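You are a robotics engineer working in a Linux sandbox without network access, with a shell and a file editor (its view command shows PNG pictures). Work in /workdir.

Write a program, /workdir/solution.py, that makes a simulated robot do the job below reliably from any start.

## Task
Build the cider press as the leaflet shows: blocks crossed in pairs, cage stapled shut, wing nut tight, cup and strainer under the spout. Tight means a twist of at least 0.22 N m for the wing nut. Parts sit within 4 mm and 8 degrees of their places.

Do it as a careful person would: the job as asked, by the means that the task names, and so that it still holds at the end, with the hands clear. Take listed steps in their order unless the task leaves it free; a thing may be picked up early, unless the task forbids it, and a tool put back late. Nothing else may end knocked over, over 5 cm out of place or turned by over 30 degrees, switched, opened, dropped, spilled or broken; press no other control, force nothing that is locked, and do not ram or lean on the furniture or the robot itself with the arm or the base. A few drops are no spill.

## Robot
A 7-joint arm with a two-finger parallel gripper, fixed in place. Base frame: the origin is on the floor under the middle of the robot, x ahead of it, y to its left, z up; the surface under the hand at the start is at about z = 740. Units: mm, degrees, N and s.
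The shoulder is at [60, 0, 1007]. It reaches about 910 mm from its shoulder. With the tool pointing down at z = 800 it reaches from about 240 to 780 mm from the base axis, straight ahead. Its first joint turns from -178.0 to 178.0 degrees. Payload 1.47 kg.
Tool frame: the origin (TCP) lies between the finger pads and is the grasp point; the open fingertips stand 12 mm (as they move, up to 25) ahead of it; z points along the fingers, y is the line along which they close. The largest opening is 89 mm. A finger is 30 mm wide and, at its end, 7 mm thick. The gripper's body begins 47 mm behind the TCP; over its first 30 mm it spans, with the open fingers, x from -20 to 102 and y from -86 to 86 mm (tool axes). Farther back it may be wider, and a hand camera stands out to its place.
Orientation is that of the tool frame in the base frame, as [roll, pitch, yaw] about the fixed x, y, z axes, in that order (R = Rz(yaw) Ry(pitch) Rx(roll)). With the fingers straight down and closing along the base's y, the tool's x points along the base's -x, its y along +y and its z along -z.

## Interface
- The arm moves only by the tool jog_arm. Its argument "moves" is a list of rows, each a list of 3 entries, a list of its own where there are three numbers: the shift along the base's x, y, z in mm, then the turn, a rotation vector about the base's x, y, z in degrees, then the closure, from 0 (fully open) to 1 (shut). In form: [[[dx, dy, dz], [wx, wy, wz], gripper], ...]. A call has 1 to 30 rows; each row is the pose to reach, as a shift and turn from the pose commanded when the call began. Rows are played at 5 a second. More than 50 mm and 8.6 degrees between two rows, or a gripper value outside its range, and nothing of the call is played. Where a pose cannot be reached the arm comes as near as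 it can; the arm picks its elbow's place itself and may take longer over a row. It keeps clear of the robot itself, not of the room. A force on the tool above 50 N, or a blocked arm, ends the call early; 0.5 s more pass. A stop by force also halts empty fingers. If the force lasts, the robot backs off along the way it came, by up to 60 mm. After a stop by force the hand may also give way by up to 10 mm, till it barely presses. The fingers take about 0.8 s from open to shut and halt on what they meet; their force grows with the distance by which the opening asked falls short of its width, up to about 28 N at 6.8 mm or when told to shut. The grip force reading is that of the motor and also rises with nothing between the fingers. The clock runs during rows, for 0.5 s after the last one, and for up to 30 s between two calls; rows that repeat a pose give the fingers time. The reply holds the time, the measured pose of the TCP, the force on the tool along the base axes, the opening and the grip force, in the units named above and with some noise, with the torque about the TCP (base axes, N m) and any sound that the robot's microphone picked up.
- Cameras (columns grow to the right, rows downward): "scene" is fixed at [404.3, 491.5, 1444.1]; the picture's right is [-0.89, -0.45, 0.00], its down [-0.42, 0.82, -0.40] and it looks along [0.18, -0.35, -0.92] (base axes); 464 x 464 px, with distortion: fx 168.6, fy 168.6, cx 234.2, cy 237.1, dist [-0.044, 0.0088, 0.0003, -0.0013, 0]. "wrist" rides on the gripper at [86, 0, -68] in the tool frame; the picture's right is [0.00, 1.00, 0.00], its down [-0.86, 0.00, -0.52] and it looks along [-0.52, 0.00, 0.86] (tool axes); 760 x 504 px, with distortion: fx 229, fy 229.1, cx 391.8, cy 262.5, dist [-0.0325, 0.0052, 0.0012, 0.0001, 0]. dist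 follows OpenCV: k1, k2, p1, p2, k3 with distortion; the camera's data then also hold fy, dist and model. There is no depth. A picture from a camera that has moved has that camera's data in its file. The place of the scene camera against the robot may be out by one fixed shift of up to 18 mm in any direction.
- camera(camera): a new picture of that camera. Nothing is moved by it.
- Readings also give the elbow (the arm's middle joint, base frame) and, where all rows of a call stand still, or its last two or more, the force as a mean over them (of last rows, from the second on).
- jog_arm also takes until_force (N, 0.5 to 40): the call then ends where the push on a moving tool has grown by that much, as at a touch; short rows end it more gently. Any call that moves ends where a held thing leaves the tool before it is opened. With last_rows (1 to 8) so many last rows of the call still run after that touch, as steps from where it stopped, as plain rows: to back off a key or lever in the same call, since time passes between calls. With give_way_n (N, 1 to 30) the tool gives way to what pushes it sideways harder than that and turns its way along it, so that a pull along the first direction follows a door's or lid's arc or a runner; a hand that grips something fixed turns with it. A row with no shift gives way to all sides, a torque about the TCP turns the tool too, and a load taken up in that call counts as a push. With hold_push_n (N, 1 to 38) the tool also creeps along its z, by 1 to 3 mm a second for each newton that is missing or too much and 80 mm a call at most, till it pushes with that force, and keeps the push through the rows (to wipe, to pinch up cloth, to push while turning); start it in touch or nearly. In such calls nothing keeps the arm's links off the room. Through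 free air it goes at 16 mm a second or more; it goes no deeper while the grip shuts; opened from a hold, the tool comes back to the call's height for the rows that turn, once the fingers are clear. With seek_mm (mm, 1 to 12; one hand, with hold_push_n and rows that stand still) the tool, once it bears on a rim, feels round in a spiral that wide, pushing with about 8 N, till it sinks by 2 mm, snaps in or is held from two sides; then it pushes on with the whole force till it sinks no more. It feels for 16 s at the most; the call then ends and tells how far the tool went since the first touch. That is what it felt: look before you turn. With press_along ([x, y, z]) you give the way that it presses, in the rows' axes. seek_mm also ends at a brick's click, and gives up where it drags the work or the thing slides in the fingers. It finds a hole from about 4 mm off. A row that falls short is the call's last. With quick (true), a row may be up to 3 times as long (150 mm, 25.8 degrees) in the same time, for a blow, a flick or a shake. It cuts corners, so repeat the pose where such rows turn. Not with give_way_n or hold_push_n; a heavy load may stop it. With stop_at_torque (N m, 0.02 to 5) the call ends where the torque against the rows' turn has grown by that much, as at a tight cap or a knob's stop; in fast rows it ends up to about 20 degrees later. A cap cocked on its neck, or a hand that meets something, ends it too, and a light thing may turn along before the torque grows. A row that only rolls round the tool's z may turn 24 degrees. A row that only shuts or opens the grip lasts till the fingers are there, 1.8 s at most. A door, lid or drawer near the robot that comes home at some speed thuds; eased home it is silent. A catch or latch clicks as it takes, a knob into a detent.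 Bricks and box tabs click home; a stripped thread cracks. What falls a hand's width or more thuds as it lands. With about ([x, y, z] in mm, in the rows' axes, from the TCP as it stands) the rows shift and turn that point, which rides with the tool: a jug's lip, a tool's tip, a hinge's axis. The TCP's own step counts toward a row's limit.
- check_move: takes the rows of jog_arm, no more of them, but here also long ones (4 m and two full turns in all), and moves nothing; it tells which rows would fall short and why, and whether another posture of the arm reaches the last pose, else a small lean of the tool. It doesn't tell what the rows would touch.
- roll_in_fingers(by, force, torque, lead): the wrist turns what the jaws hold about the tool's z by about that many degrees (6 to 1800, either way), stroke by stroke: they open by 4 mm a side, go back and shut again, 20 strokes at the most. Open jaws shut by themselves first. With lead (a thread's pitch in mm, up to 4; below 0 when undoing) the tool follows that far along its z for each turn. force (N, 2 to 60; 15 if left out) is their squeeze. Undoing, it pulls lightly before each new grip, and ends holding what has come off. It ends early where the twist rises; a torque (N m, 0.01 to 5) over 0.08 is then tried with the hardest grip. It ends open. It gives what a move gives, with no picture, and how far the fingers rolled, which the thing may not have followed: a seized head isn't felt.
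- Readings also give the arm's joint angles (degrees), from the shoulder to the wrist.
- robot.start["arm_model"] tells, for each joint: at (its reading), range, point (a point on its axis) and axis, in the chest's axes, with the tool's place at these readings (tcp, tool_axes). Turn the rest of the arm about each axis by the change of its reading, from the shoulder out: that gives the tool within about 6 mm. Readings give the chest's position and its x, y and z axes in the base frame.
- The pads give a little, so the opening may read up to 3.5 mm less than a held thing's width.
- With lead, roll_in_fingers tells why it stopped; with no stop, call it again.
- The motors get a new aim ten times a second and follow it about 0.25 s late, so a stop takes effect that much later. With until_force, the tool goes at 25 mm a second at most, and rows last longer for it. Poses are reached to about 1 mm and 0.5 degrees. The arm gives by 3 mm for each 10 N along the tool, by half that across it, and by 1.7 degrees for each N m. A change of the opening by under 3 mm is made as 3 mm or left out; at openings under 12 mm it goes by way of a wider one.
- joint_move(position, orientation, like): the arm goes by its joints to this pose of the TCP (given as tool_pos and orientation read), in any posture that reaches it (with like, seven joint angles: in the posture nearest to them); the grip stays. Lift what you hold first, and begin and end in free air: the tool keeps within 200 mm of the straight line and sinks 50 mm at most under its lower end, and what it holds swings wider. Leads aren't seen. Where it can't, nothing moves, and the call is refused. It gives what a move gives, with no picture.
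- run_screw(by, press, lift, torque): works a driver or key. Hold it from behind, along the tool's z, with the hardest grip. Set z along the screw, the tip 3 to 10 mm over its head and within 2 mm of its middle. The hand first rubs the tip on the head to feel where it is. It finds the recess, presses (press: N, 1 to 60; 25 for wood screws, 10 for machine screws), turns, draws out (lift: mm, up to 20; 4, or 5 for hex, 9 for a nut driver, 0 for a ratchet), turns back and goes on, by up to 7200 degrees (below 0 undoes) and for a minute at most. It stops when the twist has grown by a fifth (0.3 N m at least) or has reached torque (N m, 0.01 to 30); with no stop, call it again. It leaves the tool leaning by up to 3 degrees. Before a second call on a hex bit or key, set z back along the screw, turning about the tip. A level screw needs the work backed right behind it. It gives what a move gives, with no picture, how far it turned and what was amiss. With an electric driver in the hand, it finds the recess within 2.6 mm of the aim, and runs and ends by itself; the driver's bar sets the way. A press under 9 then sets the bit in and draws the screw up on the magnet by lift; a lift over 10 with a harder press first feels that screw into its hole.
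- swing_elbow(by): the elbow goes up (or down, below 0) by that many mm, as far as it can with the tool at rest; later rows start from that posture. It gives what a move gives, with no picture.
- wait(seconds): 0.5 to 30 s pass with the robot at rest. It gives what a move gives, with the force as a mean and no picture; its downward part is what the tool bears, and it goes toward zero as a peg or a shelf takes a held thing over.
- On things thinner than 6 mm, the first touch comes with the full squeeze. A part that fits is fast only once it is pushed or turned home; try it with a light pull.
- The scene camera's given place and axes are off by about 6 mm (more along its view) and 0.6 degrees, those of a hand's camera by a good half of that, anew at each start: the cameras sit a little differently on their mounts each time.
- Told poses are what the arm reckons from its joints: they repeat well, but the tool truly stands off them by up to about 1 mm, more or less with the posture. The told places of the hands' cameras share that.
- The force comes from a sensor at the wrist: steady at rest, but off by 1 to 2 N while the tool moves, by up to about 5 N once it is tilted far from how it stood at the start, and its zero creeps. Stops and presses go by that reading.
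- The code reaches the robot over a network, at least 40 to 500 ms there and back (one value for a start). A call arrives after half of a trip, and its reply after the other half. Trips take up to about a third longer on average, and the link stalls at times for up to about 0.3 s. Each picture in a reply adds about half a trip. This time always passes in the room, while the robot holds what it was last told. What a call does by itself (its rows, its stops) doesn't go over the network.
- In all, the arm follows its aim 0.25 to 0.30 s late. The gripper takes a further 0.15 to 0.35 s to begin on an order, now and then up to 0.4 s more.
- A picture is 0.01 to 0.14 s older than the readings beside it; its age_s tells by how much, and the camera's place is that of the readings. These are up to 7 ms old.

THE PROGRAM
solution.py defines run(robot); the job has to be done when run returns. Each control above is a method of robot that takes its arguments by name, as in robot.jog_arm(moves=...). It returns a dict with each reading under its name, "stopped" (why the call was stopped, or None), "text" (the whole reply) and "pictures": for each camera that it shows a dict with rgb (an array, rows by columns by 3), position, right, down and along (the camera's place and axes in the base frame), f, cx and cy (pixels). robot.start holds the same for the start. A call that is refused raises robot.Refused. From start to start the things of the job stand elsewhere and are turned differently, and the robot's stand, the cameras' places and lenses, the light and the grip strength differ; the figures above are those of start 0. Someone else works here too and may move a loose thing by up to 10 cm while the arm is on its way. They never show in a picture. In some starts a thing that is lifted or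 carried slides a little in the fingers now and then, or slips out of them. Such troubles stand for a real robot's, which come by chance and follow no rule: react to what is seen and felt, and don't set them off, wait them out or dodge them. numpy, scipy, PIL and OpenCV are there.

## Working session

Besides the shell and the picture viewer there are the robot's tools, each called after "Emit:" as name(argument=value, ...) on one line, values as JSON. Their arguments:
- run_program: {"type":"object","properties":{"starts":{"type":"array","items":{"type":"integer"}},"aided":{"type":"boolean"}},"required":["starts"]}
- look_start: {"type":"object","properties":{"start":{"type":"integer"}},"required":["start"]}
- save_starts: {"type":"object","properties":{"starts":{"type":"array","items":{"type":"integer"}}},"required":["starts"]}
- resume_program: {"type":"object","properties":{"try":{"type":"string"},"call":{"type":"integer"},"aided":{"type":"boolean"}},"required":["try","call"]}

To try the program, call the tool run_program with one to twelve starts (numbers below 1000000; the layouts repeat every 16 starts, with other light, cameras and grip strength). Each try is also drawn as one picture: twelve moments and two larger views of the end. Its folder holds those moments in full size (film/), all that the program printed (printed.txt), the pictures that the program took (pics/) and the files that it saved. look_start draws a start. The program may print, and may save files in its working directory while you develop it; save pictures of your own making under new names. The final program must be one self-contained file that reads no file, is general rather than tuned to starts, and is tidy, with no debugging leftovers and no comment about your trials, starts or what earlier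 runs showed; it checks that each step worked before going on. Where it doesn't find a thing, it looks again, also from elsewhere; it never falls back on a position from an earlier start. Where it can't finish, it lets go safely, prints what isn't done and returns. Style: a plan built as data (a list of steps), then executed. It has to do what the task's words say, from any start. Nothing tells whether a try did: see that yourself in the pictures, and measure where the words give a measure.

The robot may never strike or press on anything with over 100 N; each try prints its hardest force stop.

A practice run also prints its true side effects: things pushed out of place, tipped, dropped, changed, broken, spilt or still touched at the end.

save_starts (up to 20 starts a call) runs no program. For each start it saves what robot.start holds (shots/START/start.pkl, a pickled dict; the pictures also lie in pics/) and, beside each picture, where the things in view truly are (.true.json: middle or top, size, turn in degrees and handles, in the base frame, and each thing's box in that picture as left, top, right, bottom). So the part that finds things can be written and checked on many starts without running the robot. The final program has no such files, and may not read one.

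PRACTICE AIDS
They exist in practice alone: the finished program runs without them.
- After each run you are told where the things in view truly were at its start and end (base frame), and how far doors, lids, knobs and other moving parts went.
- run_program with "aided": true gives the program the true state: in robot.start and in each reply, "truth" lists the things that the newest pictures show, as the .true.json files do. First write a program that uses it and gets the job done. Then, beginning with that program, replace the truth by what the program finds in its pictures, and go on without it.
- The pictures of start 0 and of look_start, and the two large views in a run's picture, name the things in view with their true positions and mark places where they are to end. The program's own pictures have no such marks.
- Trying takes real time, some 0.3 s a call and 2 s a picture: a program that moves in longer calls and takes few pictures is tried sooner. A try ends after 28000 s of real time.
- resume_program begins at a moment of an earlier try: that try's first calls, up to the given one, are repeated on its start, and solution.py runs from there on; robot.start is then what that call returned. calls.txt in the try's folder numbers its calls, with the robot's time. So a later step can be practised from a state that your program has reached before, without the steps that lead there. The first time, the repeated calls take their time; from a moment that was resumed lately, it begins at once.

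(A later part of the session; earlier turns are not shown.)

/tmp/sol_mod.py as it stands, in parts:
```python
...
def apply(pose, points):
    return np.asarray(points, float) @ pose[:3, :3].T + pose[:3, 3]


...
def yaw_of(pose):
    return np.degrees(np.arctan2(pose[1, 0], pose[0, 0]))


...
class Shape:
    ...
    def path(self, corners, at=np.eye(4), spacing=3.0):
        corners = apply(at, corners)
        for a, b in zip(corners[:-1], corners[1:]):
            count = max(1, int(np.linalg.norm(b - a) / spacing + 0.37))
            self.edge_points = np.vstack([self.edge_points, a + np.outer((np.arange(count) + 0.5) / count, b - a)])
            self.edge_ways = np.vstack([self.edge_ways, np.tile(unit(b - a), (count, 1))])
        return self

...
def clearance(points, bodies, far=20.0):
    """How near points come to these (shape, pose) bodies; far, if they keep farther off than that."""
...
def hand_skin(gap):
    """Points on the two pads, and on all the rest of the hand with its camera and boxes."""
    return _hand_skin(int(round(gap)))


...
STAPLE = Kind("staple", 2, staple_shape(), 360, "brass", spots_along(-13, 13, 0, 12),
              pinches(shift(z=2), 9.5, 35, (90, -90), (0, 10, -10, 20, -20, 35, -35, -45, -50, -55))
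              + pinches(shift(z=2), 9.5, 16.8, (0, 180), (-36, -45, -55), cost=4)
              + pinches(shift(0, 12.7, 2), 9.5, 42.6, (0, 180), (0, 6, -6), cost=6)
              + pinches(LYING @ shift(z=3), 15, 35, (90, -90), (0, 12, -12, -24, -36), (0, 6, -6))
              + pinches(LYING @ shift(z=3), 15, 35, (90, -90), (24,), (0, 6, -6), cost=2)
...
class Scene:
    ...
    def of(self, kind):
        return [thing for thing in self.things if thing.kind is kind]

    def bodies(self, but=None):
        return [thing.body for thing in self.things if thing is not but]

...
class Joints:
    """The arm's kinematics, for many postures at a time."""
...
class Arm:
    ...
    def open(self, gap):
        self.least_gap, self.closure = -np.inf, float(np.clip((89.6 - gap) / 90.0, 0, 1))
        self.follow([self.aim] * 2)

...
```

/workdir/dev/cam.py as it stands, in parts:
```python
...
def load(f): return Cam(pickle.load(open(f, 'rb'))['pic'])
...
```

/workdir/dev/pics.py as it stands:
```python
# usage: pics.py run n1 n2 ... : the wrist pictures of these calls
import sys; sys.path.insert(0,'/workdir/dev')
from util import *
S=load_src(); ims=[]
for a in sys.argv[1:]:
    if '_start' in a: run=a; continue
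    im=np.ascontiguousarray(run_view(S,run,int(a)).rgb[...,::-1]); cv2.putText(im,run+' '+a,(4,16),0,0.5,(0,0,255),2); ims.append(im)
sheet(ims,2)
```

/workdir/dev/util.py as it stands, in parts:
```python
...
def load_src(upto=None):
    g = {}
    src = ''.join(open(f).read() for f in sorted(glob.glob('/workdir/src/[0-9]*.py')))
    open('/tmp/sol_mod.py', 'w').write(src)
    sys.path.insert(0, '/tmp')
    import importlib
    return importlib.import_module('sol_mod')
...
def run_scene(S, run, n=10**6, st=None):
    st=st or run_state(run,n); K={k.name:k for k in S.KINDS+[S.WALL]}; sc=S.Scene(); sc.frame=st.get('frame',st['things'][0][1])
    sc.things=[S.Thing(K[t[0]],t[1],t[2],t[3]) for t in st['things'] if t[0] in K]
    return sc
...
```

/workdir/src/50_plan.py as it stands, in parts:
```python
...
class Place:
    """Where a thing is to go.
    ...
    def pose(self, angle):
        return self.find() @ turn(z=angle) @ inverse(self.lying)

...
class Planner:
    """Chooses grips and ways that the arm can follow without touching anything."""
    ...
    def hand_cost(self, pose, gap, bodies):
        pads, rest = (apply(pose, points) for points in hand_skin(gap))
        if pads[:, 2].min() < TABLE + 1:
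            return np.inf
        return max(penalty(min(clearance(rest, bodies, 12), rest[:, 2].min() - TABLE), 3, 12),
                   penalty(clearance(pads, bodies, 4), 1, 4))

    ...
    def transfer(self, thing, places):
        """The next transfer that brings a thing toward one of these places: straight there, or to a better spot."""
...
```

Emit:
run_program(starts=[42,43,44,45,46,47,48,49,50,51,52,53])

```text
start 42: the program ran to its end; ended at 1562 s after 757 calls; force stops 0; side effects: none; picture: runs/021_start42/film.png
truly, at the start (base frame, mm): drain disc middle [278.0, 384.0, 752.0], turned -94.0 degrees; half-moon board middle [358.0, 519.0, 753.0], turned -93.0 degrees; half-moon board middle [519.0, 483.0, 753.0], turned 92.0 degrees; press block middle [316.0, 646.0, 750.0], turned -41.0 degrees; press block middle [217.0, 685.0, 750.0], turned -102.0 degrees; press block middle [239.0, 537.0, 750.0], turned 81.0 degrees; press block middle [406.0, 637.0, 750.0], turned 81.0 degrees; press block middle [572.0, 619.0, 750.0], turned -92.0 degrees; press block middle [660.0, 525.0, 750.0], turned 120.0 degrees; cage half middle [485.0, 326.0, 787.0], turned 76.0 degrees; cage half middle [602.0, 114.0, 787.0], turned -45.0 degrees; cage staple middle [368.0, -339.0, 746.0], turned -53.0 degrees; cage staple middle [516.0, -390.0, 746.0], turned 47.0 degrees; red pressure plate middle [320.0, -210.0, 749.0], turned 152.0 degrees; thrust washer middle [302.0, -317.0, 750.0], turned -93.0 degrees; juice cup middle [254.0, 113.0, 767.0], turned 180.0 degrees
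truly, at the end (base frame, mm): half-moon board middle [410.0, 106.0, 867.0], turned -89.0 degrees; press block middle [438.0, 141.0, 930.0], turned -90.0 degrees; press block middle [410.0, 168.0, 910.0], turned 0.0 degrees; press block middle [382.0, 140.0, 930.0], turned 90.0 degrees; press block middle [411.0, 112.0, 910.0], turned 0.0 degrees; cage half middle [410.0, 182.0, 891.0], turned 90.0 degrees; cage half middle [410.0, 98.0, 891.0], turned -90.0 degrees; cage staple middle [501.0, 141.0, 926.0], turned 90.0 degrees; cage staple middle [319.0, 140.0, 926.0], turned 90.0 degrees; red pressure plate middle [410.0, 140.0, 949.0], turned -172.0 degrees; thrust washer middle [410.0, 141.0, 960.0], turned -63.0 degrees; juice cup middle [409.0, -4.0, 783.0], turned -90.0 degrees; juice strainer middle [409.0, 8.0, 810.0], turned 135.0 degrees; wing nut middle [410.0, 140.0, 980.0], turned 98.0 degrees; staple holder middle [529.0, -270.0, 756.0], turned -90.0 degrees
block 2: it slipped out of the fingers
block 2: the block isn't where it was seen
block 2: the grip on the block failed
block 2: it slipped out of the fingers
the wing nut is tight, 0.0 mm from the height that the leaflet gives it
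the cider press is built

start 43: the program ran to its end; ended at 1183 s after 667 calls; force stops 0; side effects: none; picture: runs/021_start43/film.png
truly, at the start (base frame, mm): drain disc middle [364.0, 224.0, 752.0], turned 167.0 degrees; half-moon board middle [357.0, 356.0, 753.0], turned -91.0 degrees; half-moon board middle [803.0, 246.0, 753.0], turned -82.0 degrees; press block middle [296.0, 571.0, 750.0], turned 77.0 degrees; press block middle [386.0, 445.0, 750.0], turned 14.0 degrees; press block middle [383.0, 541.0, 750.0], turned -146.0 degrees; press block middle [747.0, 436.0, 750.0], turned -97.0 degrees; press block middle [504.0, 510.0, 750.0], turned -84.0 degrees; press block middle [576.0, 417.0, 750.0], turned 81.0 degrees; cage half middle [567.0, 191.0, 787.0], turned 88.0 degrees; cage half middle [664.0, 56.0, 787.0], turned -66.0 degrees; cage staple middle [309.0, -315.0, 746.0], turned 47.0 degrees; cage staple middle [453.0, -428.0, 746.0], turned -145.0 degrees; red pressure plate middle [580.0, -270.0, 749.0], turned -17.0 degrees; thrust washer middle [351.0, -479.0, 750.0], turned -101.0 degrees; juice cup middle [434.0, -313.0, 767.0], turned 134.0 degrees
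truly, at the end (base frame, mm): half-moon board middle [460.0, -44.0, 867.0], turned -90.0 degrees; press block middle [461.0, 18.0, 910.0], turned -179.0 degrees; press block middle [488.0, -10.0, 930.0], turned 89.0 degrees; press block middle [432.0, -10.0, 930.0], turned -90.0 degrees; press block middle [460.0, -38.0, 910.0], turned 0.0 degrees; cage half middle [461.0, 32.0, 891.0], turned 90.0 degrees; cage half middle [461.0, -51.0, 891.0], turned -90.0 degrees; cage staple middle [370.0, -9.0, 926.0], turned 90.0 degrees; cage staple middle [551.0, -9.0, 926.0], turned -90.0 degrees; red pressure plate middle [460.0, -10.0, 949.0], turned -24.0 degrees; thrust washer middle [459.0, -10.0, 960.0], turned -104.0 degrees; juice cup middle [460.0, -153.0, 783.0], turned -89.0 degrees; juice strainer middle [460.0, -141.0, 810.0], turned 1.0 degrees; wing nut middle [460.0, -10.0, 980.0], turned 50.0 degrees; staple holder middle [580.0, -420.0, 756.0], turned -90.0 degrees
the wing nut is tight, 0.5 mm from the height that the leaflet gives it
the cider press is built

start 44: the program ran to its end; ended at 1274 s after 625 calls; force stops 0; side effects: none; picture: runs/021_start44/film.png
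truly, at the start (base frame, mm): drain disc middle [321.0, 447.0, 752.0], turned -47.0 degrees; half-moon board middle [183.0, 410.0, 753.0], turned 45.0 degrees; half-moon board middle [336.0, 766.0, 753.0], turned -14.0 degrees; press block middle [-4.0, 571.0, 750.0], turned 100.0 degrees; press block middle [192.0, 587.0, 750.0], turned -50.0 degrees; press block middle [258.0, 627.0, 750.0], turned -92.0 degrees; press block middle [44.0, 683.0, 750.0], turned 87.0 degrees; press block middle [507.0, 594.0, 750.0], turned -142.0 degrees; press block middle [140.0, 811.0, 750.0], turned 91.0 degrees; cage half middle [575.0, 469.0, 787.0], turned -58.0 degrees; cage half middle [654.0, 216.0, 787.0], turned -24.0 degrees; cage staple middle [700.0, -38.0, 746.0], turned -97.0 degrees; cage staple middle [640.0, 364.0, 746.0], turned -122.0 degrees; red pressure plate middle [887.0, -166.0, 749.0], turned -65.0 degrees; thrust washer middle [661.0, -141.0, 750.0], turned -48.0 degrees; juice cup middle [728.0, 95.0, 767.0], turned 119.0 degrees
truly, at the end (base frame, mm): half-moon board middle [450.0, 343.0, 867.0], turned 135.0 degrees; half-moon board middle [498.0, 295.0, 867.0], turned -45.0 degrees; press block middle [454.0, 299.0, 890.0], turned 135.0 degrees; press block middle [454.0, 338.0, 910.0], turned -135.0 degrees; press block middle [494.0, 299.0, 910.0], turned 45.0 degrees; press block middle [454.0, 299.0, 930.0], turned 136.0 degrees; press block middle [494.0, 338.0, 930.0], turned -44.0 degrees; cage half middle [504.0, 289.0, 891.0], turned -45.0 degrees; cage half middle [445.0, 348.0, 891.0], turned 135.0 degrees; cage staple middle [539.0, 383.0, 926.0], turned 136.0 degrees; cage staple middle [411.0, 254.0, 926.0], turned 135.0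 degrees; red pressure plate middle [474.0, 318.0, 949.0], turned -5.0 degrees; thrust washer middle [475.0, 318.0, 960.0], turned -49.0 degrees; juice cup middle [576.0, 217.0, 783.0], turned -45.0 degrees; juice strainer middle [567.0, 226.0, 810.0], turned -152.0 degrees; wing nut middle [474.0, 318.0, 980.0], turned 111.0 degrees
the wing nut is tight, -1.4 mm from the height that the leaflet gives it
the cider press is built

start 45: the program ran to its end; ended at 1524 s after 780 calls; force stops 0; side effects: none; picture: runs/021_start45/film.png
truly, at the start (base frame, mm): drain disc middle [250.0, 214.0, 752.0], turned 111.0 degrees; half-moon board middle [285.0, 417.0, 753.0], turned 101.0 degrees; half-moon board middle [422.0, 254.0, 753.0], turned 147.0 degrees; press block middle [264.0, 534.0, 750.0], turned 72.0 degrees; press block middle [445.0, 383.0, 750.0], turned 24.0 degrees; press block middle [415.0, 545.0, 750.0], turned -127.0 degrees; press block middle [562.0, 369.0, 750.0], turned 43.0 degrees; press block middle [655.0, 606.0, 750.0], turned -82.0 degrees; press block middle [581.0, 622.0, 750.0], turned 124.0 degrees; cage half middle [562.0, 132.0, 787.0], turned -178.0 degrees; cage half middle [499.0, -220.0, 787.0], turned -89.0 degrees; cage staple middle [268.0, -383.0, 746.0], turned -40.0 degrees; cage staple middle [531.0, -463.0, 746.0], turned 78.0 degrees; red pressure plate middle [367.0, -388.0, 749.0], turned 79.0 degrees; thrust washer middle [254.0, -463.0, 750.0], turned -119.0 degrees; juice cup middle [320.0, -174.0, 767.0], turned 148.0 degrees
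truly, at the end (base frame, mm): half-moon board middle [410.0, 7.0, 867.0], turned -90.0 degrees; press block middle [410.0, 11.0, 910.0], turned 180.0 degrees; press block middle [410.0, 68.0, 910.0], turned 0.0 degrees; press block middle [438.0, 40.0, 930.0], turned -91.0 degrees; press block middle [382.0, 41.0, 930.0], turned 90.0 degrees; cage half middle [410.0, -1.0, 891.0], turned -90.0 degrees; cage half middle [410.0, 81.0, 891.0], turned 89.0 degrees; cage staple middle [501.0, 40.0, 926.0], turned 90.0 degrees; cage staple middle [318.0, 41.0, 926.0], turned 90.0 degrees; red pressure plate middle [410.0, 40.0, 949.0], turned 78.0 degrees; thrust washer middle [409.0, 40.0, 960.0], turned -113.0 degrees; juice cup middle [410.0, -103.0, 783.0], turned -91.0 degrees; juice strainer middle [409.0, -92.0, 810.0], turned 92.0 degrees; wing nut middle [410.0, 40.0, 980.0], turned 61.0 degrees; staple holder middle [530.0, -370.0, 756.0], turned -90.0 degrees
staple 1: the staple has slid too far in the fingers
staple 1: it slipped out of the fingers
staple 2: it slipped out of the fingers
the wing nut is tight, -0.1 mm from the height that the leaflet gives it
the cider press is built

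start 46: the program ran to its end; ended at 1409 s after 691 calls; force stops 0; side effects: none; picture: runs/021_start46/film.png
truly, at the start (base frame, mm): drain disc middle [352.0, 159.0, 752.0], turned -81.0 degrees; half-moon board middle [286.0, 303.0, 753.0], turned -83.0 degrees; half-moon board middle [568.0, 359.0, 753.0], turned 88.0 degrees; press block middle [432.0, 305.0, 750.0], turned 72.0 degrees; press block middle [352.0, 493.0, 750.0], turned 99.0 degrees; press block middle [257.0, 419.0, 750.0], turned -150.0 degrees; press block middle [433.0, 469.0, 750.0], turned 100.0 degrees; press block middle [662.0, 112.0, 750.0], turned -9.0 degrees; press block middle [723.0, 355.0, 750.0], turned -160.0 degrees; cage half middle [600.0, -78.0, 787.0], turned 23.0 degrees; cage half middle [388.0, -312.0, 787.0], turned -79.0 degrees; cage staple middle [537.0, -542.0, 746.0], turned -2.0 degrees; cage staple middle [419.0, -638.0, 746.0], turned 161.0 degrees; red pressure plate middle [398.0, -498.0, 749.0], turned 82.0 degrees; thrust washer middle [277.0, -560.0, 750.0], turned -61.0 degrees; juice cup middle [235.0, -83.0, 767.0], turned -166.0 degrees
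truly, at the end (base frame, mm): half-moon board middle [412.0, -96.0, 867.0], turned -90.0 degrees; press block middle [410.0, -33.0, 910.0], turned 0.0 degrees; press block middle [412.0, -89.0, 910.0], turned 180.0 degrees; press block middle [382.0, -60.0, 930.0], turned -90.0 degrees; press block middle [438.0, -61.0, 930.0], turned 90.0 degrees; cage half middle [409.0, -101.0, 891.0], turned -89.0 degrees; cage half middle [409.0, -19.0, 891.0], turned 90.0 degrees; cage staple middle [500.0, -60.0, 926.0], turned 90.0 degrees; cage staple middle [318.0, -60.0, 926.0], turned -91.0 degrees; red pressure plate middle [410.0, -61.0, 949.0], turned 82.0 degrees; thrust washer middle [410.0, -61.0, 960.0], turned -68.0 degrees; juice cup middle [410.0, -203.0, 783.0], turned -90.0 degrees; juice strainer middle [410.0, -192.0, 810.0], turned -31.0 degrees; wing nut middle [410.0, -60.0, 980.0], turned -126.0 degrees; staple holder middle [528.0, -470.0, 756.0], turned -91.0 degrees
drain disc: the drain disc isn't where it was seen
staple 2: it slipped out of the fingers
the wing nut is tight, -1.2 mm from the height that the leaflet gives it
the cider press is built

start 47: the program ran to its end; ended at 1104 s after 530 calls; force stops 0; side effects: none; picture: runs/021_start47/film.png
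truly, at the start (base frame, mm): drain disc middle [463.0, 191.0, 752.0], turned 109.0 degrees; half-moon board middle [469.0, 365.0, 753.0], turned 116.0 degrees; half-moon board middle [611.0, 278.0, 753.0], turned 168.0 degrees; press block middle [363.0, 405.0, 750.0], turned -92.0 degrees; press block middle [410.0, 514.0, 750.0], turned -144.0 degrees; press block middle [298.0, 527.0, 750.0], turned 96.0 degrees; press block middle [524.0, 518.0, 750.0], turned -120.0 degrees; press block middle [639.0, 422.0, 750.0], turned -96.0 degrees; press block middle [726.0, 457.0, 750.0], turned -21.0 degrees; cage half middle [726.0, 39.0, 787.0], turned 173.0 degrees; cage half middle [600.0, -272.0, 787.0], turned -90.0 degrees; cage staple middle [459.0, -556.0, 746.0], turned 62.0 degrees; cage staple middle [673.0, -168.0, 746.0], turned -134.0 degrees; red pressure plate middle [508.0, -388.0, 749.0], turned -65.0 degrees; thrust washer middle [461.0, -489.0, 750.0], turned -106.0 degrees; juice cup middle [371.0, -188.0, 767.0], turned 123.0 degrees
truly, at the end (base frame, mm): drain disc middle [510.0, -11.0, 856.0], turned -12.0 degrees; half-moon board middle [511.0, 24.0, 867.0], turned 91.0 degrees; half-moon board middle [510.0, -43.0, 867.0], turned -90.0 degrees; press block middle [538.0, -9.0, 890.0], turned -90.0 degrees; press block middle [511.0, 17.0, 910.0], turned 180.0 degrees; press block middle [482.0, -9.0, 890.0], turned 90.0 degrees; press block middle [510.0, -38.0, 910.0], turned -180.0 degrees; press block middle [482.0, -11.0, 930.0], turned -90.0 degrees; press block middle [538.0, -10.0, 930.0], turned -90.0 degrees; cage half middle [510.0, -52.0, 891.0], turned -90.0 degrees; cage half middle [510.0, 32.0, 891.0], turned 90.0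 degrees; cage staple middle [727.0, -160.0, 758.0], turned -86.0 degrees; cage staple middle [601.0, -10.0, 926.0], turned -90.0 degrees; red pressure plate middle [508.0, -388.0, 749.0], turned -65.0 degrees; thrust washer middle [461.0, -489.0, 750.0], turned -106.0 degrees; juice cup middle [371.0, -188.0, 767.0], turned 123.0 degrees
half-moon board 2: it slipped out of the fingers
block 2: it slipped out of the fingers
staple 2: it slipped out of the fingers
staple 2: it slipped out of the fingers
staple 2: the staple isn't where it was seen
staple 2: there is no safe grip on the staple
staple 2: there is no safe grip on the staple
staple 2: there is no safe grip on the staple
staple 2: there is no safe grip on the staple
staple 2: there is no safe grip on the staple
staple 2: there is no safe grip on the staple
staple 2: there is no safe grip on the staple
staple 2: there is no safe grip on the staple
staple 2: there is no safe grip on the staple
staple 2: there is no safe grip on the staple
staple 2: there is no safe grip on the staple
staple 2: there is no safe grip on the staple
staple 2: there is no safe grip on the staple
staple 2: there is no safe grip on the staple
staple 2: there is no safe grip on the staple
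staple 2: there is no safe grip on the staple
not done: staple 2, pressure plate, washer, wing nut, wing nut tight, cup, strainer

start 48: the program ran to its end; ended at 1270 s after 709 calls; force stops 0; side effects: none; picture: runs/021_start48/film.png
truly, at the start (base frame, mm): drain disc middle [372.0, 309.0, 752.0], turned -131.0 degrees; half-moon board middle [335.0, 476.0, 753.0], turned -71.0 degrees; half-moon board middle [620.0, 414.0, 753.0], turned -69.0 degrees; press block middle [312.0, 597.0, 750.0], turned -106.0 degrees; press block middle [610.0, 553.0, 750.0], turned 90.0 degrees; press block middle [532.0, 255.0, 750.0], turned 117.0 degrees; press block middle [480.0, 608.0, 750.0], turned -95.0 degrees; press block middle [556.0, 605.0, 750.0], turned -100.0 degrees; press block middle [421.0, 597.0, 750.0], turned -108.0 degrees; cage half middle [671.0, 176.0, 787.0], turned -32.0 degrees; cage half middle [502.0, -143.0, 787.0], turned -77.0 degrees; cage staple middle [622.0, 20.0, 746.0], turned -90.0 degrees; cage staple middle [422.0, -407.0, 746.0], turned 127.0 degrees; red pressure plate middle [371.0, -278.0, 749.0], turned 67.0 degrees; thrust washer middle [304.0, -382.0, 750.0], turned -106.0 degrees; juice cup middle [342.0, -155.0, 767.0], turned -73.0 degrees
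truly, at the end (base frame, mm): half-moon board middle [460.0, 56.0, 867.0], turned -90.0 degrees; press block middle [432.0, 92.0, 930.0], turned -92.0 degrees; press block middle [460.0, 61.0, 910.0], turned 178.0 degrees; press block middle [488.0, 88.0, 930.0], turned -92.0 degrees; press block middle [462.0, 117.0, 910.0], turned 179.0 degrees; cage half middle [460.0, 49.0, 891.0], turned -90.0 degrees; cage half middle [460.0, 132.0, 891.0], turned 90.0 degrees; cage staple middle [370.0, 91.0, 926.0], turned 90.0 degrees; cage staple middle [551.0, 91.0, 926.0], turned 90.0 degrees; red pressure plate middle [460.0, 89.0, 949.0], turned 65.0 degrees; thrust washer middle [460.0, 89.0, 960.0], turned -111.0 degrees; juice cup middle [461.0, -55.0, 783.0], turned -88.0 degrees; juice strainer middle [460.0, -44.0, 810.0], turned -74.0 degrees; wing nut middle [460.0, 90.0, 980.0], turned 45.0 degrees; staple holder middle [579.0, -320.0, 756.0], turned -90.0 degrees; cider press leaflet middle [774.0, -255.0, 873.0], turned -90.0 degrees
half-moon board 1: the grip on the half-moon board failed
half-moon board 2: it slipped out of the fingers
staple 2: it slipped out of the fingers
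the wing nut is tight, 1.3 mm from the height that the leaflet gives it
the cider press is built

start 49: the program ran to its end; ended at 1231 s after 676 calls; force stops 0; side effects: none; picture: runs/021_start49/film.png
truly, at the start (base frame, mm): drain disc middle [272.0, 129.0, 752.0], turned -13.0 degrees; half-moon board middle [279.0, 286.0, 753.0], turned -88.0 degrees; half-moon board middle [463.0, 490.0, 753.0], turned 130.0 degrees; press block middle [482.0, 367.0, 750.0], turned -26.0 degrees; press block middle [295.0, 508.0, 750.0], turned -2.0 degrees; press block middle [276.0, 412.0, 750.0], turned -179.0 degrees; press block middle [519.0, 147.0, 750.0], turned -18.0 degrees; press block middle [706.0, 310.0, 750.0], turned -3.0 degrees; press block middle [707.0, 161.0, 750.0], turned -166.0 degrees; cage half middle [583.0, -61.0, 787.0], turned 7.0 degrees; cage half middle [343.0, -310.0, 787.0], turned 81.0 degrees; cage staple middle [397.0, -522.0, 746.0], turned -135.0 degrees; cage staple middle [565.0, -389.0, 746.0], turned 120.0 degrees; red pressure plate middle [527.0, -581.0, 749.0], turned 40.0 degrees; thrust washer middle [297.0, -582.0, 750.0], turned -121.0 degrees; juice cup middle [255.0, -135.0, 767.0], turned 142.0 degrees
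truly, at the end (base frame, mm): half-moon board middle [411.0, -94.0, 867.0], turned -89.0 degrees; press block middle [411.0, -33.0, 910.0], turned 1.0 degrees; press block middle [412.0, -88.0, 910.0], turned 0.0 degrees; press block middle [438.0, -61.0, 930.0], turned -90.0 degrees; press block middle [382.0, -60.0, 930.0], turned 90.0 degrees; cage half middle [411.0, -19.0, 891.0], turned 90.0 degrees; cage half middle [411.0, -103.0, 891.0], turned -90.0 degrees; cage staple middle [502.0, -61.0, 926.0], turned 89.0 degrees; cage staple middle [319.0, -60.0, 926.0], turned -90.0 degrees; red pressure plate middle [411.0, -61.0, 949.0], turned 10.0 degrees; thrust washer middle [410.0, -60.0, 960.0], turned -120.0 degrees; juice cup middle [410.0, -204.0, 783.0], turned -90.0 degrees; juice strainer middle [410.0, -193.0, 810.0], turned -46.0 degrees; wing nut middle [410.0, -60.0, 980.0], turned 55.0 degrees; staple holder middle [530.0, -470.0, 756.0], turned -90.0 degrees
the wing nut is tight, 0.5 mm from the height that the leaflet gives it
strainer: the strainer isn't where it was seen
the cider press is built

start 50: the program ran to its end; ended at 1278 s after 691 calls; force stops 0; side effects: none; picture: runs/021_start50/film.png
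truly, at the start (base frame, mm): drain disc middle [299.0, 283.0, 752.0], turned -154.0 degrees; half-moon board middle [494.0, 277.0, 753.0], turned 46.0 degrees; half-moon board middle [674.0, 545.0, 753.0], turned -151.0 degrees; press block middle [341.0, 470.0, 750.0], turned -89.0 degrees; press block middle [285.0, 547.0, 750.0], turned 83.0 degrees; press block middle [469.0, 466.0, 750.0], turned 153.0 degrees; press block middle [373.0, 656.0, 750.0], turned 32.0 degrees; press block middle [479.0, 567.0, 750.0], turned 4.0 degrees; press block middle [633.0, 378.0, 750.0], turned -175.0 degrees; cage half middle [683.0, 264.0, 787.0], turned 76.0 degrees; cage half middle [528.0, -160.0, 787.0], turned 109.0 degrees; cage staple middle [650.0, 35.0, 746.0], turned 141.0 degrees; cage staple middle [471.0, -403.0, 746.0], turned -178.0 degrees; red pressure plate middle [359.0, -312.0, 749.0], turned -178.0 degrees; thrust washer middle [389.0, -448.0, 750.0], turned -68.0 degrees; juice cup middle [319.0, 41.0, 767.0], turned 15.0 degrees
truly, at the end (base frame, mm): half-moon board middle [461.0, 57.0, 867.0], turned -89.0 degrees; press block middle [461.0, 118.0, 910.0], turned 180.0 degrees; press block middle [488.0, 90.0, 930.0], turned 90.0 degrees; press block middle [432.0, 90.0, 930.0], turned 90.0 degrees; press block middle [460.0, 62.0, 910.0], turned 179.0 degrees; cage half middle [460.0, 49.0, 891.0], turned -90.0 degrees; cage half middle [460.0, 132.0, 891.0], turned 90.0 degrees; cage staple middle [370.0, 91.0, 926.0], turned 90.0 degrees; cage staple middle [552.0, 90.0, 926.0], turned 89.0 degrees; red pressure plate middle [460.0, 90.0, 949.0], turned -179.0 degrees; thrust washer middle [460.0, 89.0, 960.0], turned -68.0 degrees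; juice cup middle [460.0, -53.0, 783.0], turned -90.0 degrees; juice strainer middle [461.0, -42.0, 810.0], turned -96.0 degrees; wing nut middle [460.0, 90.0, 980.0], turned 50.0 degrees; staple holder middle [579.0, -319.0, 756.0], turned -90.0 degrees
half-moon board 2: the grip on the half-moon board failed
half-moon board 2: the grip on the half-moon board failed
half-moon board 2: the grip on the half-moon board failed
the wing nut is tight, -0.8 mm from the height that the leaflet gives it
the cider press is built

start 51: the program ran to its end; ended at 1338 s after 653 calls; force stops 0; side effects: none; picture: runs/021_start51/film.png
truly, at the start (base frame, mm): drain disc middle [293.0, 224.0, 752.0], turned 19.0 degrees; half-moon board middle [283.0, 392.0, 753.0], turned -94.0 degrees; half-moon board middle [471.0, 368.0, 753.0], turned 130.0 degrees; press block middle [247.0, 520.0, 750.0], turned -108.0 degrees; press block middle [303.0, 613.0, 750.0], turned -89.0 degrees; press block middle [345.0, 498.0, 750.0], turned -37.0 degrees; press block middle [591.0, 557.0, 750.0], turned 32.0 degrees; press block middle [503.0, 560.0, 750.0], turned -85.0 degrees; press block middle [687.0, 392.0, 750.0], turned 100.0 degrees; cage half middle [662.0, 185.0, 787.0], turned -25.0 degrees; cage half middle [494.0, -190.0, 787.0], turned -69.0 degrees; cage staple middle [238.0, -500.0, 746.0], turned 26.0 degrees; cage staple middle [421.0, -491.0, 746.0], turned 108.0 degrees; red pressure plate middle [402.0, -354.0, 749.0], turned 103.0 degrees; thrust washer middle [243.0, -435.0, 750.0], turned -119.0 degrees; juice cup middle [309.0, -224.0, 767.0], turned -138.0 degrees
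truly, at the end (base frame, mm): half-moon board middle [411.0, 5.0, 867.0], turned -89.0 degrees; press block middle [411.0, 68.0, 910.0], turned 179.0 degrees; press block middle [439.0, 40.0, 930.0], turned 90.0 degrees; press block middle [411.0, 12.0, 910.0], turned 0.0 degrees; press block middle [382.0, 40.0, 930.0], turned 90.0 degrees; cage half middle [410.0, -1.0, 891.0], turned -90.0 degrees; cage half middle [410.0, 81.0, 891.0], turned 90.0 degrees; cage staple middle [500.0, 40.0, 926.0], turned 90.0 degrees; cage staple middle [318.0, 39.0, 926.0], turned 89.0 degrees; red pressure plate middle [410.0, 40.0, 949.0], turned 103.0 degrees; thrust washer middle [410.0, 40.0, 960.0], turned -112.0 degrees; juice cup middle [410.0, -103.0, 783.0], turned -90.0 degrees; juice strainer middle [411.0, -92.0, 810.0], turned 84.0 degrees; wing nut middle [410.0, 40.0, 980.0], turned -131.0 degrees; staple holder middle [530.0, -370.0, 756.0], turned -90.0 degrees
block 2: the grip on the block failed
the wing nut is tight, 0.4 mm from the height that the leaflet gives it
the cider press is built

start 52: the program ran to its end; ended at 1602 s after 793 calls; force stops 0; side effects: none; picture: runs/021_start52/film.png
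truly, at the start (base frame, mm): drain disc middle [323.0, 186.0, 752.0], turned -85.0 degrees; half-moon board middle [590.0, 499.0, 753.0], turned -72.0 degrees; half-moon board middle [478.0, 298.0, 753.0], turned -144.0 degrees; press block middle [339.0, 363.0, 750.0], turned -97.0 degrees; press block middle [291.0, 490.0, 750.0], turned -108.0 degrees; press block middle [374.0, 541.0, 750.0], turned -82.0 degrees; press block middle [424.0, 495.0, 750.0], turned -95.0 degrees; press block middle [658.0, 286.0, 750.0], turned -12.0 degrees; press block middle [805.0, 285.0, 750.0], turned 146.0 degrees; cage half middle [699.0, 32.0, 787.0], turned 87.0 degrees; cage half middle [594.0, -187.0, 787.0], turned -43.0 degrees; cage staple middle [470.0, -408.0, 746.0], turned -73.0 degrees; cage staple middle [479.0, -336.0, 746.0], turned 99.0 degrees; red pressure plate middle [291.0, -366.0, 749.0], turned 38.0 degrees; thrust washer middle [394.0, -364.0, 750.0], turned -100.0 degrees; juice cup middle [406.0, -219.0, 768.0], turned 83.0 degrees
truly, at the end (base frame, mm): half-moon board middle [460.0, -45.0, 867.0], turned -90.0 degrees; press block middle [488.0, -9.0, 930.0], turned 89.0 degrees; press block middle [462.0, 18.0, 910.0], turned 180.0 degrees; press block middle [461.0, -38.0, 910.0], turned 0.0 degrees; press block middle [433.0, -11.0, 930.0], turned 90.0 degrees; cage half middle [460.0, -52.0, 891.0], turned -90.0 degrees; cage half middle [460.0, 32.0, 891.0], turned 90.0 degrees; cage staple middle [368.0, -9.0, 926.0], turned 91.0 degrees; cage staple middle [550.0, -10.0, 926.0], turned -91.0 degrees; red pressure plate middle [460.0, -11.0, 949.0], turned 37.0 degrees; thrust washer middle [461.0, -11.0, 960.0], turned -101.0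 degrees; juice cup middle [460.0, -153.0, 783.0], turned -91.0 degrees; juice strainer middle [460.0, -142.0, 810.0], turned 172.0 degrees; wing nut middle [460.0, -10.0, 980.0], turned 59.0 degrees; washer peg middle [394.0, -364.0, 748.0], turned -100.0 degrees; staple holder middle [580.0, -420.0, 756.0], turned -90.0 degrees
block 1: it slipped out of the fingers
block 1: the grip on the block failed
block 1: it slipped out of the fingers
block 1: it slipped out of the fingers
block 6: it slipped out of the fingers
block 6: the arm was held up on its way down
block 6: it slipped out of the fingers
block 6: the grip on the block failed
block 6: it slipped out of the fingers
the wing nut is tight, -0.6 mm from the height that the leaflet gives it
the cider press is built

start 53: the program ran to its end; ended at 667 s after 364 calls; force stops 0; side effects: none; picture: runs/021_start53/film.png
truly, at the start (base frame, mm): drain disc middle [331.0, 29.0, 752.0], turned -87.0 degrees; half-moon board middle [347.0, 158.0, 753.0], turned -86.0 degrees; half-moon board middle [547.0, 174.0, 753.0], turned -90.0 degrees; press block middle [320.0, 281.0, 750.0], turned -141.0 degrees; press block middle [370.0, 372.0, 750.0], turned 13.0 degrees; press block middle [536.0, 95.0, 750.0], turned 172.0 degrees; press block middle [789.0, 85.0, 750.0], turned 28.0 degrees; press block middle [516.0, 274.0, 750.0], turned -73.0 degrees; press block middle [660.0, 368.0, 750.0], turned 107.0 degrees; cage half middle [661.0, -63.0, 787.0], turned 101.0 degrees; cage half middle [610.0, -253.0, 787.0], turned 155.0 degrees; cage staple middle [327.0, -443.0, 746.0], turned -2.0 degrees; cage staple middle [491.0, -663.0, 746.0], turned -25.0 degrees; red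 pressure plate middle [345.0, -540.0, 749.0], turned -115.0 degrees; thrust washer middle [455.0, -581.0, 750.0], turned -105.0 degrees; juice cup middle [518.0, -488.0, 767.0], turned -81.0 degrees
truly, at the end (base frame, mm): half-moon board middle [461.0, -244.0, 867.0], turned -90.0 degrees; half-moon board middle [459.0, -176.0, 867.0], turned 90.0 degrees; press block middle [460.0, -239.0, 910.0], turned 180.0 degrees; press block middle [432.0, -209.0, 890.0], turned 90.0 degrees; press block middle [489.0, -211.0, 890.0], turned 90.0 degrees; press block middle [488.0, -210.0, 930.0], turned -90.0 degrees; press block middle [459.0, -182.0, 910.0], turned 180.0 degrees; press block middle [432.0, -209.0, 930.0], turned -90.0 degrees; cage half middle [461.0, -168.0, 891.0], turned 90.0 degrees; cage half middle [460.0, -252.0, 891.0], turned -90.0 degrees; cage staple middle [605.0, -620.0, 768.0], turned 90.0 degrees; cage staple middle [491.0, -663.0, 746.0], turned -25.0 degrees; red pressure plate middle [345.0, -540.0, 749.0], turned -115.0 degrees; thrust washer middle [455.0, -581.0, 750.0], turned -105.0 degrees; juice cup middle [518.0, -488.0, 767.0], turned -81.0 degrees; juice strainer middle [297.0, -181.0, 748.0], turned -69.0 degrees
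staple 1: there is no safe grip on the staple
staple 1: there is no safe grip on the staple
staple 1: there is no safe grip on the staple
staple 1: there is no safe grip on the staple
staple 1: there is no safe grip on the staple
staple 1: there is no safe grip on the staple
staple 1: there is no safe grip on the staple
staple 1: there is no safe grip on the staple
staple 1: there is no safe grip on the staple
staple 1: there is no safe grip on the staple
staple 1: there is no safe grip on the staple
staple 1: there is no safe grip on the staple
staple 1: there is no safe grip on the staple
staple 1: there is no safe grip on the staple
staple 1: there is no safe grip on the staple
staple 1: there is no safe grip on the staple
staple 1: there is no safe grip on the staple
staple 1: there is no safe grip on the staple
staple 1: there is no safe grip on the staple
not done: staple 1, staple 2, pressure plate, washer, wing nut, wing nut tight, cup, strainer
```

```bash
cd /workdir; for s in 47 53; do echo == $s; awk '/STEP staple/,0' runs/021_start$s/log.txt | grep -E 'STEP|take|SETBACK|LOSE|found|room|SHOVE|placed|update' | cut -c1-190 | head -32; ls runs/021_start$s/*.pkl | xargs -n1 basename | tr '\n' ' '; echo; done
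```

```text
== 47
[310] STEP staple 1 t=626 real=1149
[314]  take staple [ 664.7 -161.1  740.3] -133 lean 0 -> 0 skew 0 w 35 cost 1.3 RELAY
[334]   placed off [-0.1  0.2 -0.1] [ 0. -0.  0.]
[338]  take staple [499.3 255.5 739.5] -60 lean -55 -> 35 skew 0 w 35 cost 3.7 
[361]   placed off [-1.7  0.5 -0.4] [-0.  -0.   0.5]
[361]  take staple [ 658.7 -421.5  782. ] 90 lean 12 -> 12 skew 0 w 35 cost 0.8 
[384]   placed off [-0.7 -0.3  0. ] [ 0.  -0.   1.1]
[384] STEP staple 2 t=765 real=1351
[388]  take staple [ 469.7 -564.5  740.2] 62 lean 0 -> 0 skew 0 w 35 cost 0.0 RELAY
[400] SETBACK in skim : it slipped out of the fingers
[400]  LOSE staple [668.4 156.5 807.6] t=802
[408]   found staple [676.1 114.6 746.1] stance 0 up [ 0.  0. 10.] 
[412]   found staple [675.8 115.  746.1] stance 0 up [ 0.  0. 10.] 
[412]  take staple [681.9 126.2 740.1] 151 lean 10 -> 10 skew 0 w 35 cost 0.2 RELAY
[433]   placed off [-0.3  0.4  0. ] [ 0.  -0.   0.6]
[437]   found staple [510.8 381.3 745.7] stance 0 up [-0.  0. 10.] 
[437]  take staple [504.3 392.3 739.7] -149 lean -55 -> 35 skew 0 w 35 cost 4.2 
[448] SETBACK in skim : it slipped out of the fingers
[448]  LOSE staple [ 688.  -307.4  826.1] t=902
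[456]   found staple [ 730.2 -161.3  751.9] stance 0 up [-0.6  0.6 10. ] 
[460]   found staple [ 730.4 -161.7  751.9] stance 0 up [-0.6  0.6 10. ] 
[460]  take staple [ 717.9 -162.3  745.2] -86 lean -7 -> -10 skew 0 w 35 cost 4.6 RELAY
[465] SETBACK in take : the staple isn't where it was seen
[470]   found staple [ 747.9 -156.7  751.7] stance 0 up [-0.6  0.6 10. ] 
[470]  make room for staple
[470] SETBACK in install : there is no safe grip on the staple
[474]   found staple [ 747.7 -156.7  751.7] stance 0 up [-0.6  0.6 10. ] 
[474]  make room for staple
[474] SETBACK in install : there is no safe grip on the staple
[478]   found staple [ 747.7 -157.1  751.7] stance 0 up [-0.6  0.6 10. ] 
[478]  make room for staple
[478] SETBACK in install : there is no safe grip on the staple
k092_fall.pkl k154_fall.pkl k279_held.pkl k281_held.pkl k408_fall.pkl k456_fall.pkl k465_loc.pkl state000.pkl state028.pkl state051.pkl state074.pkl state112.pkl state134.pkl state173.pkl state196.pkl state219.pkl state241.pkl state263.pkl state289.pkl state310.pkl state384.pkl state_end.pkl 
== 53
[301] STEP staple 1 t=582 real=1100
[305]  take staple [ 323.6 -454.8  740.3] -2 lean -45 -> 45 skew 0 w 35 cost 12.4 
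[328]   placed off [ 1.4  0.3 -0.6] [0.  0.  0.2]
[328]  make room for staple
[328] SETBACK in install : there is no safe grip on the staple
[330]  make room for staple
[330] SETBACK in install : there is no safe grip on the staple
[332]  make room for staple
[332] SETBACK in install : there is no safe grip on the staple
[334]  make room for staple
[334] SETBACK in install : there is no safe grip on the staple
[336]  make room for staple
[336] SETBACK in install : there is no safe grip on the staple
[338]  make room for staple
[338] SETBACK in install : there is no safe grip on the staple
[340]  make room for staple
[340] SETBACK in install : there is no safe grip on the staple
[342]  make room for staple
[342] SETBACK in install : there is no safe grip on the staple
[344]  make room for staple
[344] SETBACK in install : there is no safe grip on the staple
[346]  make room for staple
[346] SETBACK in install : there is no safe grip on the staple
[348]  make room for staple
[348] SETBACK in install : there is no safe grip on the staple
[350]  make room for staple
[350] SETBACK in install : there is no safe grip on the staple
[352]  make room for staple
[352] SETBACK in install : there is no safe grip on the staple
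[354]  make room for staple
[354] SETBACK in install : there is no safe grip on the staple
[356]  make room for staple
state000.pkl state028.pkl state050.pkl state074.pkl state098.pkl state122.pkl state145.pkl state169.pkl state193.pkl state216.pkl state239.pkl state259.pkl state301.pkl state_end.pkl 
```

```bash
cd /workdir; cat > dev/t_53.py <<'EOF'
import sys; sys.path.insert(0,'/workdir/dev')
from util import *
S=load_src(); np.set_printoptions(precision=0,suppress=True,linewidth=190)
def lean(p): return round(-np.degrees(np.arcsin(p[2,0])))
run='021_start53'
start=pickle.load(open('/workdir/shots/5/start.pkl','rb')); sc=run_scene(S,run,st=pickle.load(open(f'/workdir/runs/{run}/state_end.pkl','rb')))
pl=S.Planner(S.Joints(start),sc,start['pictures']['scene']['position'])
for t in sc.things:
    if not t.built or t.kind is S.LEAFLET: print(t.kind.name,t.pose[:3,3],round(S.yaw_of(t.pose)),t.sure)
th=[t for t in sc.of(S.STAPLE) if t.pose[2,2]<0.7][0]; th.way_out=(np.array([0,0,37.]),)
takes,least=pl.takes(th,th.pose,S.STAPLE.grips,th.way_out)
for g in S.STAPLE.grips:
    if least[g]<np.inf and (th.pose@g.pose)[2,2]<-0.5:
        p=th.pose@g.pose; bodies=sc.bodies(th)
        print(lean(p),round(S.yaw_of(p)),g.width,'%.1f'%g.cost,'%.1f'%least[g],'%.1f'%takes(g).cost,'hand',pl.hand_cost(p,g.opening,bodies),[ (t.kind.name,round(S.clearance(S.apply(p,np.vstack(S.hand_skin(g.opening))),[t.body],15),1)) for t in sc.things if t is not th and S.clearance(S.apply(p,np.vstack(S.hand_skin(g.opening))),[t.body],15)<15])
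st=[s for s in S.PLAN if s.kind is S.STAPLE][0]; press=sc.things[0].pose
pc=S.Place([sc.things[0]],lambda:press@st.pose,st.period,st.approach,lying=S.LYING)
print(pl.transfer(th,[pc]))
EOF
python3 dev/t_53.py; python3 dev/pics.py 021_start47 464 2>&1 | tail -1; ls runs/021_start47/f46*.jpg runs/021_start47/film
```

```text
leaflet [ 650. -654.  740.] 3 True
staple rest [ 578. -620.  740.] 0 True
pressure plate [ 343. -540.  739.] -90 True
cup [ 514. -476.  741.] -81 True
strainer [ 296. -181.  740.] -90 True
washer [ 453. -581.  748.] -90 True
wing nut [ 453. -730.  740.] 14 True
staple [ 609. -620.  780.] 92 True
staple [ 484. -674.  740.] -25 True
55 -178 35 1.4 2.7 inf hand inf [('staple rest', np.float64(-2.8)), ('washer', np.float64(5.8)), ('staple', np.float64(5.7))]
-55 2 35 1.4 2.7 inf hand inf [('staple rest', np.float64(-2.8))]
None
ValueError: 464 is not in list
runs/021_start47/f465_staple.jpg

runs/021_start47/film:
00_0s.png
01_36s.png
02_92s.png
03_134s.png
04_189s.png
05_279s.png
06_351s.png
07_487s.png
08_675s.png
09_876s.png
10_975s.png
11_1104s.png
```

View /workdir/runs/021_start47/f465_staple.jpg

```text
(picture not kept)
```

```bash
cd /workdir; f() { awk "/STEP $2/,/STEP $3/" runs/021_start$1/log.txt | grep -E 'STEP|take|SETBACK|LOSE|found|room|SHOVE|placed|gap [0-9.]+ of|stopped|SLID' | cut -c1-165; }; echo == 52; f 52 'block 1' 'block 2'; f 52 'block 6' 'cage half 1'; echo == 42;  f 42 'block 2' 'block 3'; echo == 50; f 50 'half-moon board 2' 'block 1'; echo == 48; f 48 'half-moon board 1' 'half-moon board 2'; echo == 51; f 51 'block 2' 'block 3'
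```

```text
== 52
[97] STEP block 1 t=208 real=549
[99]  take block [337.8 363.8 739.9] 83 lean 12 -> 12 skew 0 w 22 cost 1.5 
[107]   gap 21.9 of 22
[108]    jog_arm  [474.2 369.8 816.4] F [-0.5  0.1  0.1] gap 0.0 stopped in row 8: the held thing left the tool; the commanded pose is now the measured one
[108] SETBACK in skim : it slipped out of the fingers
[108]  LOSE block [473.1 370.4 816.8] t=230
[116]   found block [417.4 355.  750.5] stance 2 up [ 0. 10. -0.] 
[116]  take block [409.  360.6 750.5] 56 lean 12 -> -78 skew 0 w 20 cost 3.3 RELAY
[125] SETBACK in grasp : the grip on the block failed
[128]   found block [417.5 354.9 750.9] stance 0 up [ 0.  0. 10.] 
[128]  take block [417.5 354.9 740.9] 56 lean 12 -> 12 skew 0 w 22 cost 1.5 
[136]   gap 21.9 of 22
[137]    jog_arm  [581.6 315.1 815.3] F [-0.3 -0.2  0.3] gap 0.0 stopped in row 9: the held thing left the tool; the commanded pose is now the measured one
[137] SETBACK in skim : it slipped out of the fingers
[137]  LOSE block [580.6 315.7 815.8] t=295
[145]   found block [535.  303.1 751.1] stance 2 up [ 0. 10. -0.] 
[147]  take block [289.3 489.7 739.8] 72 lean 12 -> 12 skew 0 w 22 cost 1.5 
[155]   gap 21.9 of 22
[158]    jog_arm  [558.8  89.  917.3] F [-0.3 -0.2 -0.3] gap 0.0 stopped in row 12: the held thing left the tool; the commanded pose is now the measured one
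[158] SETBACK in skim : it slipped out of the fingers
[158]  LOSE block [557.8  89.8 917.9] t=339
[166]   found block [544.8 160.4 749.9] stance 0 up [-0. -0. 10.] 
[166]  take block [544.8 160.4 739.9] 134 lean 12 -> 12 skew 0 w 22 cost 1.5 
[174]   gap 21.9 of 22
[189]   placed off [-0.1  0.3  0.1] [-0.  -0.  -0.3]
[189] STEP block 2 t=403 real=814
[278] STEP block 6 t=567 real=1029
[280]   found block [535. 303. 751.] stance 2 up [ 0. 10. -0.] 
[280]  take block [530.8 312.1 751. ] 25 lean -24 -> 66 skew 0 w 20 cost 4.3 RELAY
[288]    jog_arm  [472.9 273.4 833. ] F [-0.8 -0.4 -0.5] gap 0.0 stopped in row 6: the held thing left the tool; the commanded pose is now the measured one
[288] SETBACK in grasp : it slipped out of the fingers
[288]  LOSE block [472.1 273.9 833.6] t=598
[296]   found block [508.2 308.6 750.8] stance 2 up [-0. 10.  0.] 
[296]  take block [506.3 318.4 750.8] 11 lean 12 -> -78 skew 0 w 20 cost 4.4 RELAY
[304]   gap 20.1 of 20
[312]    jog_arm {'until_force': 10} [507.  323.9 861.4] F [-0.6  0.  -0.7] gap 20.1 stopped in row 6: the arm was blocked (forearm on something outside); the comman
[312] SETBACK in carry : the arm was held up on its way down
[324]  LOSE block [492.4 334.2 856.8] t=677
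[325]   placed off [ 33.9  -9.8 -20.8] [-89.8   9.2  -9.2]
[332]   found block [459.1 333.8 751.1] stance 2 up [ 0. 10.  0.] 
[332]  take block [459.2 343.8 751.1] 0 lean 12 -> -78 skew 0 w 20 cost 3.3 RELAY
[340]   gap 20.1 of 20
[350]  LOSE block [312.6 436.4 845.7] t=737
[351]   placed off [-34.  -79.4 -49.7] [-110.4   29.6 -110.4]
[358]   found block [354.1 510.6 789.9] stance 1 up [10.  0.  0.] 
[358]  take block [345.4 515.3 789.9] 104 lean 45 -> -45 skew 0 w 22 cost 2.3 RELAY
[366]   gap 21.9 of 22
[375]  LOSE block [314.9 442.9 821.8] t=789
[376]   placed off [-40.3 -67.9   0. ] [  0.   0. 120.]
[383]   found block [354.2 510.9 750. ] stance 0 up [-0. -0. 10.] 
[383]  take block [354.2 510.9 740. ] 60 lean 12 -> 12 skew 0 w 22 cost 1.3 
[391]   gap 18.9 of 22
[392]    jog_arm  [371.6 537.9 814.6] F [-0.5  0.5 -0.2] gap 0.0 stopped in row 1: the held thing left the tool; the commanded pose is now the measured one
[392] SETBACK in skim : it slipped out of the fingers
[392]  LOSE block [371.1 538.3 815.5] t=824
[400]   found block [357.1 519.9 750.4] stance 2 up [-0. 10.  0.] 
[400]  take block [349.8 526.8 750.4] 47 lean 12 -> -78 skew 0 w 20 cost 3.3 RELAY
[409] SETBACK in grasp : the grip on the block failed
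[412]   found block [357.4 519.7 750.8] stance 0 up [ 0.  0. 10.] 
[412]  take block [357.4 519.7 740.8] 47 lean 12 -> 12 skew 0 w 22 cost 1.3 
[420]   gap 18.9 of 22
[421]    jog_arm  [380.5 542.3 815.6] F [-0.4  0.2  0.2] gap 0.0 stopped in row 1: the held thing left the tool; the commanded pose is now the measured one
[421] SETBACK in skim : it slipped out of the fingers
[421]  LOSE block [379.8 542.8 816. ] t=889
[429]   found block [362.9 525.6 749.9] stance 0 up [-0. -0. 10.] 
[429]  take block [362.9 525.6 739.9] 47 lean 12 -> 12 skew 0 w 22 cost 1.3 
[437]   gap 21.9 of 22
[448]   placed off [-0.  -0.1  0.1] [-0.   0.  -0.5]
[448] STEP cage half 1 t=943 real=1566
== 42
[127] STEP block 2 t=273 real=672
[129]  take block [316.9 643.3 740.3] -41 lean 12 -> 12 skew 0 w 22 cost 1.6 
[137]   gap 22.0 of 22
[138]    jog_arm  [370.3 494.2 820.2] F [-0.1  0.3 -0.1] gap 0.0 stopped in row 8: the held thing left the tool; the commanded pose is now the measured one
[138] SETBACK in skim : it slipped out of the fingers
[138]  LOSE block [370.1 492.8 821.7] t=298
[146]   found block [362.2 566.4 750.8] stance 2 up [ 0. 10.  0.] 
[146]  take block [355.  559.4 750.8] 134 lean -45 -> 45 skew 0 w 20 cost 3.3 RELAY
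[151] SETBACK in take : the block isn't where it was seen
[159]   found block [278.3 620.7 750.8] stance 2 up [ 0. 10.  0.] 
[159]  take block [271.3 613.6 750.8] 135 lean -24 -> 66 skew 0 w 20 cost 3.9 RELAY
[167]   gap 19.9 of 20
[179]  LOSE block [ 417.8 -212.3  861.3] t=402
[180]   placed off [ 10.7 -82.  -49.7] [-127.3    0.  -127.3]
[187]   found block [ 415.9 -126.3  789.9] stance 1 up [10. -0.  0.] 
[187]  take block [ 425.9 -126.4  789.9] 82 lean 45 -> -45 skew 0 w 22 cost 3.2 RELAY
[195]   gap 22.0 of 22
[206]  LOSE block [ 280.  -382.6  820.8] t=461
[207]   placed off [-40.   68.1   0. ] [  -0.   -0. -120.]
[213] REFUSED joint_move it found no way there; nothing moved
[215] REFUSED joint_move it found no way there; nothing moved
[217] REFUSED joint_move it found no way there; nothing moved
[220]   found block [ 319.1 -450.4  750.8] stance 2 up [-0. 10. -0.] 
[220]  take block [ 310.5 -455.4  750.8] 120 lean -45 -> 45 skew 0 w 20 cost 2.8 RELAY
[229] SETBACK in grasp : the grip on the block failed
[232]  take block [218.5 682.3 740. ] 77 lean -12 -> -12 skew 0 w 22 cost 1.6 
[240]   gap 22.0 of 22
[241]    jog_arm  [288.8 498.8 815.9] F [-0.1  0.2 -0.3] gap 0.0 stopped in row 9: the held thing left the tool; the commanded pose is now the measured one
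[241] SETBACK in skim : it slipped out of the fingers
[241]  LOSE block [288.4 497.3 816.6] t=535
[249]   found block [280.3 575.4 750.1] stance 0 up [ 0. -0. 10.] 
[249]  take block [280.3 575.4 740.1] 83 lean -12 -> -12 skew 0 w 22 cost 1.6 
[257]   gap 22.0 of 22
[270]   placed off [-0.2 -0.2  0.3] [-0.1  0.  -0.1]
[270] STEP block 3 t=591 real=1094
== 50
[73] STEP half-moon board 2 t=153 real=478
[75]  take half-moon board [704.  561.6 739.7] -151 lean -36 -> -36 skew -42 w 19.2 cost 7.7 RELAY
[84] SETBACK in grasp : the grip on the half-moon board failed
[87]  take half-moon board [729.5 558.2 739.9] -158 lean -48 -> -48 skew -42 w 19.2 cost 9.2 RELAY
[96] SETBACK in grasp : the grip on the half-moon board failed
[99]  take half-moon board [755.3 546.6 739.9] -172 lean -56 -> -56 skew -42 w 19.2 cost 11.9 RELAY
[108] SETBACK in grasp : the grip on the half-moon board failed
[111]  take half-moon board [767.7 534.3 739.9] 170 lean -48 -> -48 skew -25 w 19.2 cost 7.6 RELAY
[119]   gap 20.0 of 19.2
[128]    jog_arm {'until_force': 8} [456.2 339.1 785. ] F [ 0.  -0.1  1.1] gap 20.0 stopped in row 10: the force on the tool changed by as much as was asked; the com
[132]   placed off [ 1.5 -1.1 -0. ] [-0.  -0.  -0.4]
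[132]  take half-moon board [431.1 316.4 740. ] 30 lean 12 -> 12 skew 0 w 19.2 cost 2.9 
[140]   gap 20.0 of 19.2
[154]   placed off [-0.7  0.7  0.1] [-0.   0.1  0.3]
[154] STEP block 1 t=316 real=715
== 48
[52] STEP half-moon board 1 t=116 real=388
[54]  take half-moon board [322.9 508.7 739.8] -71 lean 12 -> 12 skew 0 w 19.2 cost 3.2 
[63] SETBACK in grasp : the grip on the half-moon board failed
[66]  take half-moon board [287.5 434.2 740. ] -66 lean 12 -> 12 skew 0 w 19.2 cost 4.3 
[74]   gap 20.0 of 19.2
[86]   placed off [-0.4  0.8  0.3] [-0.  -0.1 -0.1]
[86] STEP half-moon board 2 t=182 real=484
== 51
[145] STEP block 2 t=317 real=716
[147]  take block [346.1 498.2 739.7] -37 lean -12 -> -12 skew 0 w 22 cost 1.3 
[156] SETBACK in grasp : the grip on the block failed
[159]  take block [370.  417.1 740. ] 143 lean 12 -> 12 skew 0 w 22 cost 1.3 
[167]   gap 22.0 of 22
[182]   placed off [-0.5 -0.   0. ] [ 0.  -0.  -0.3]
[182] STEP block 3 t=395 real=823
```

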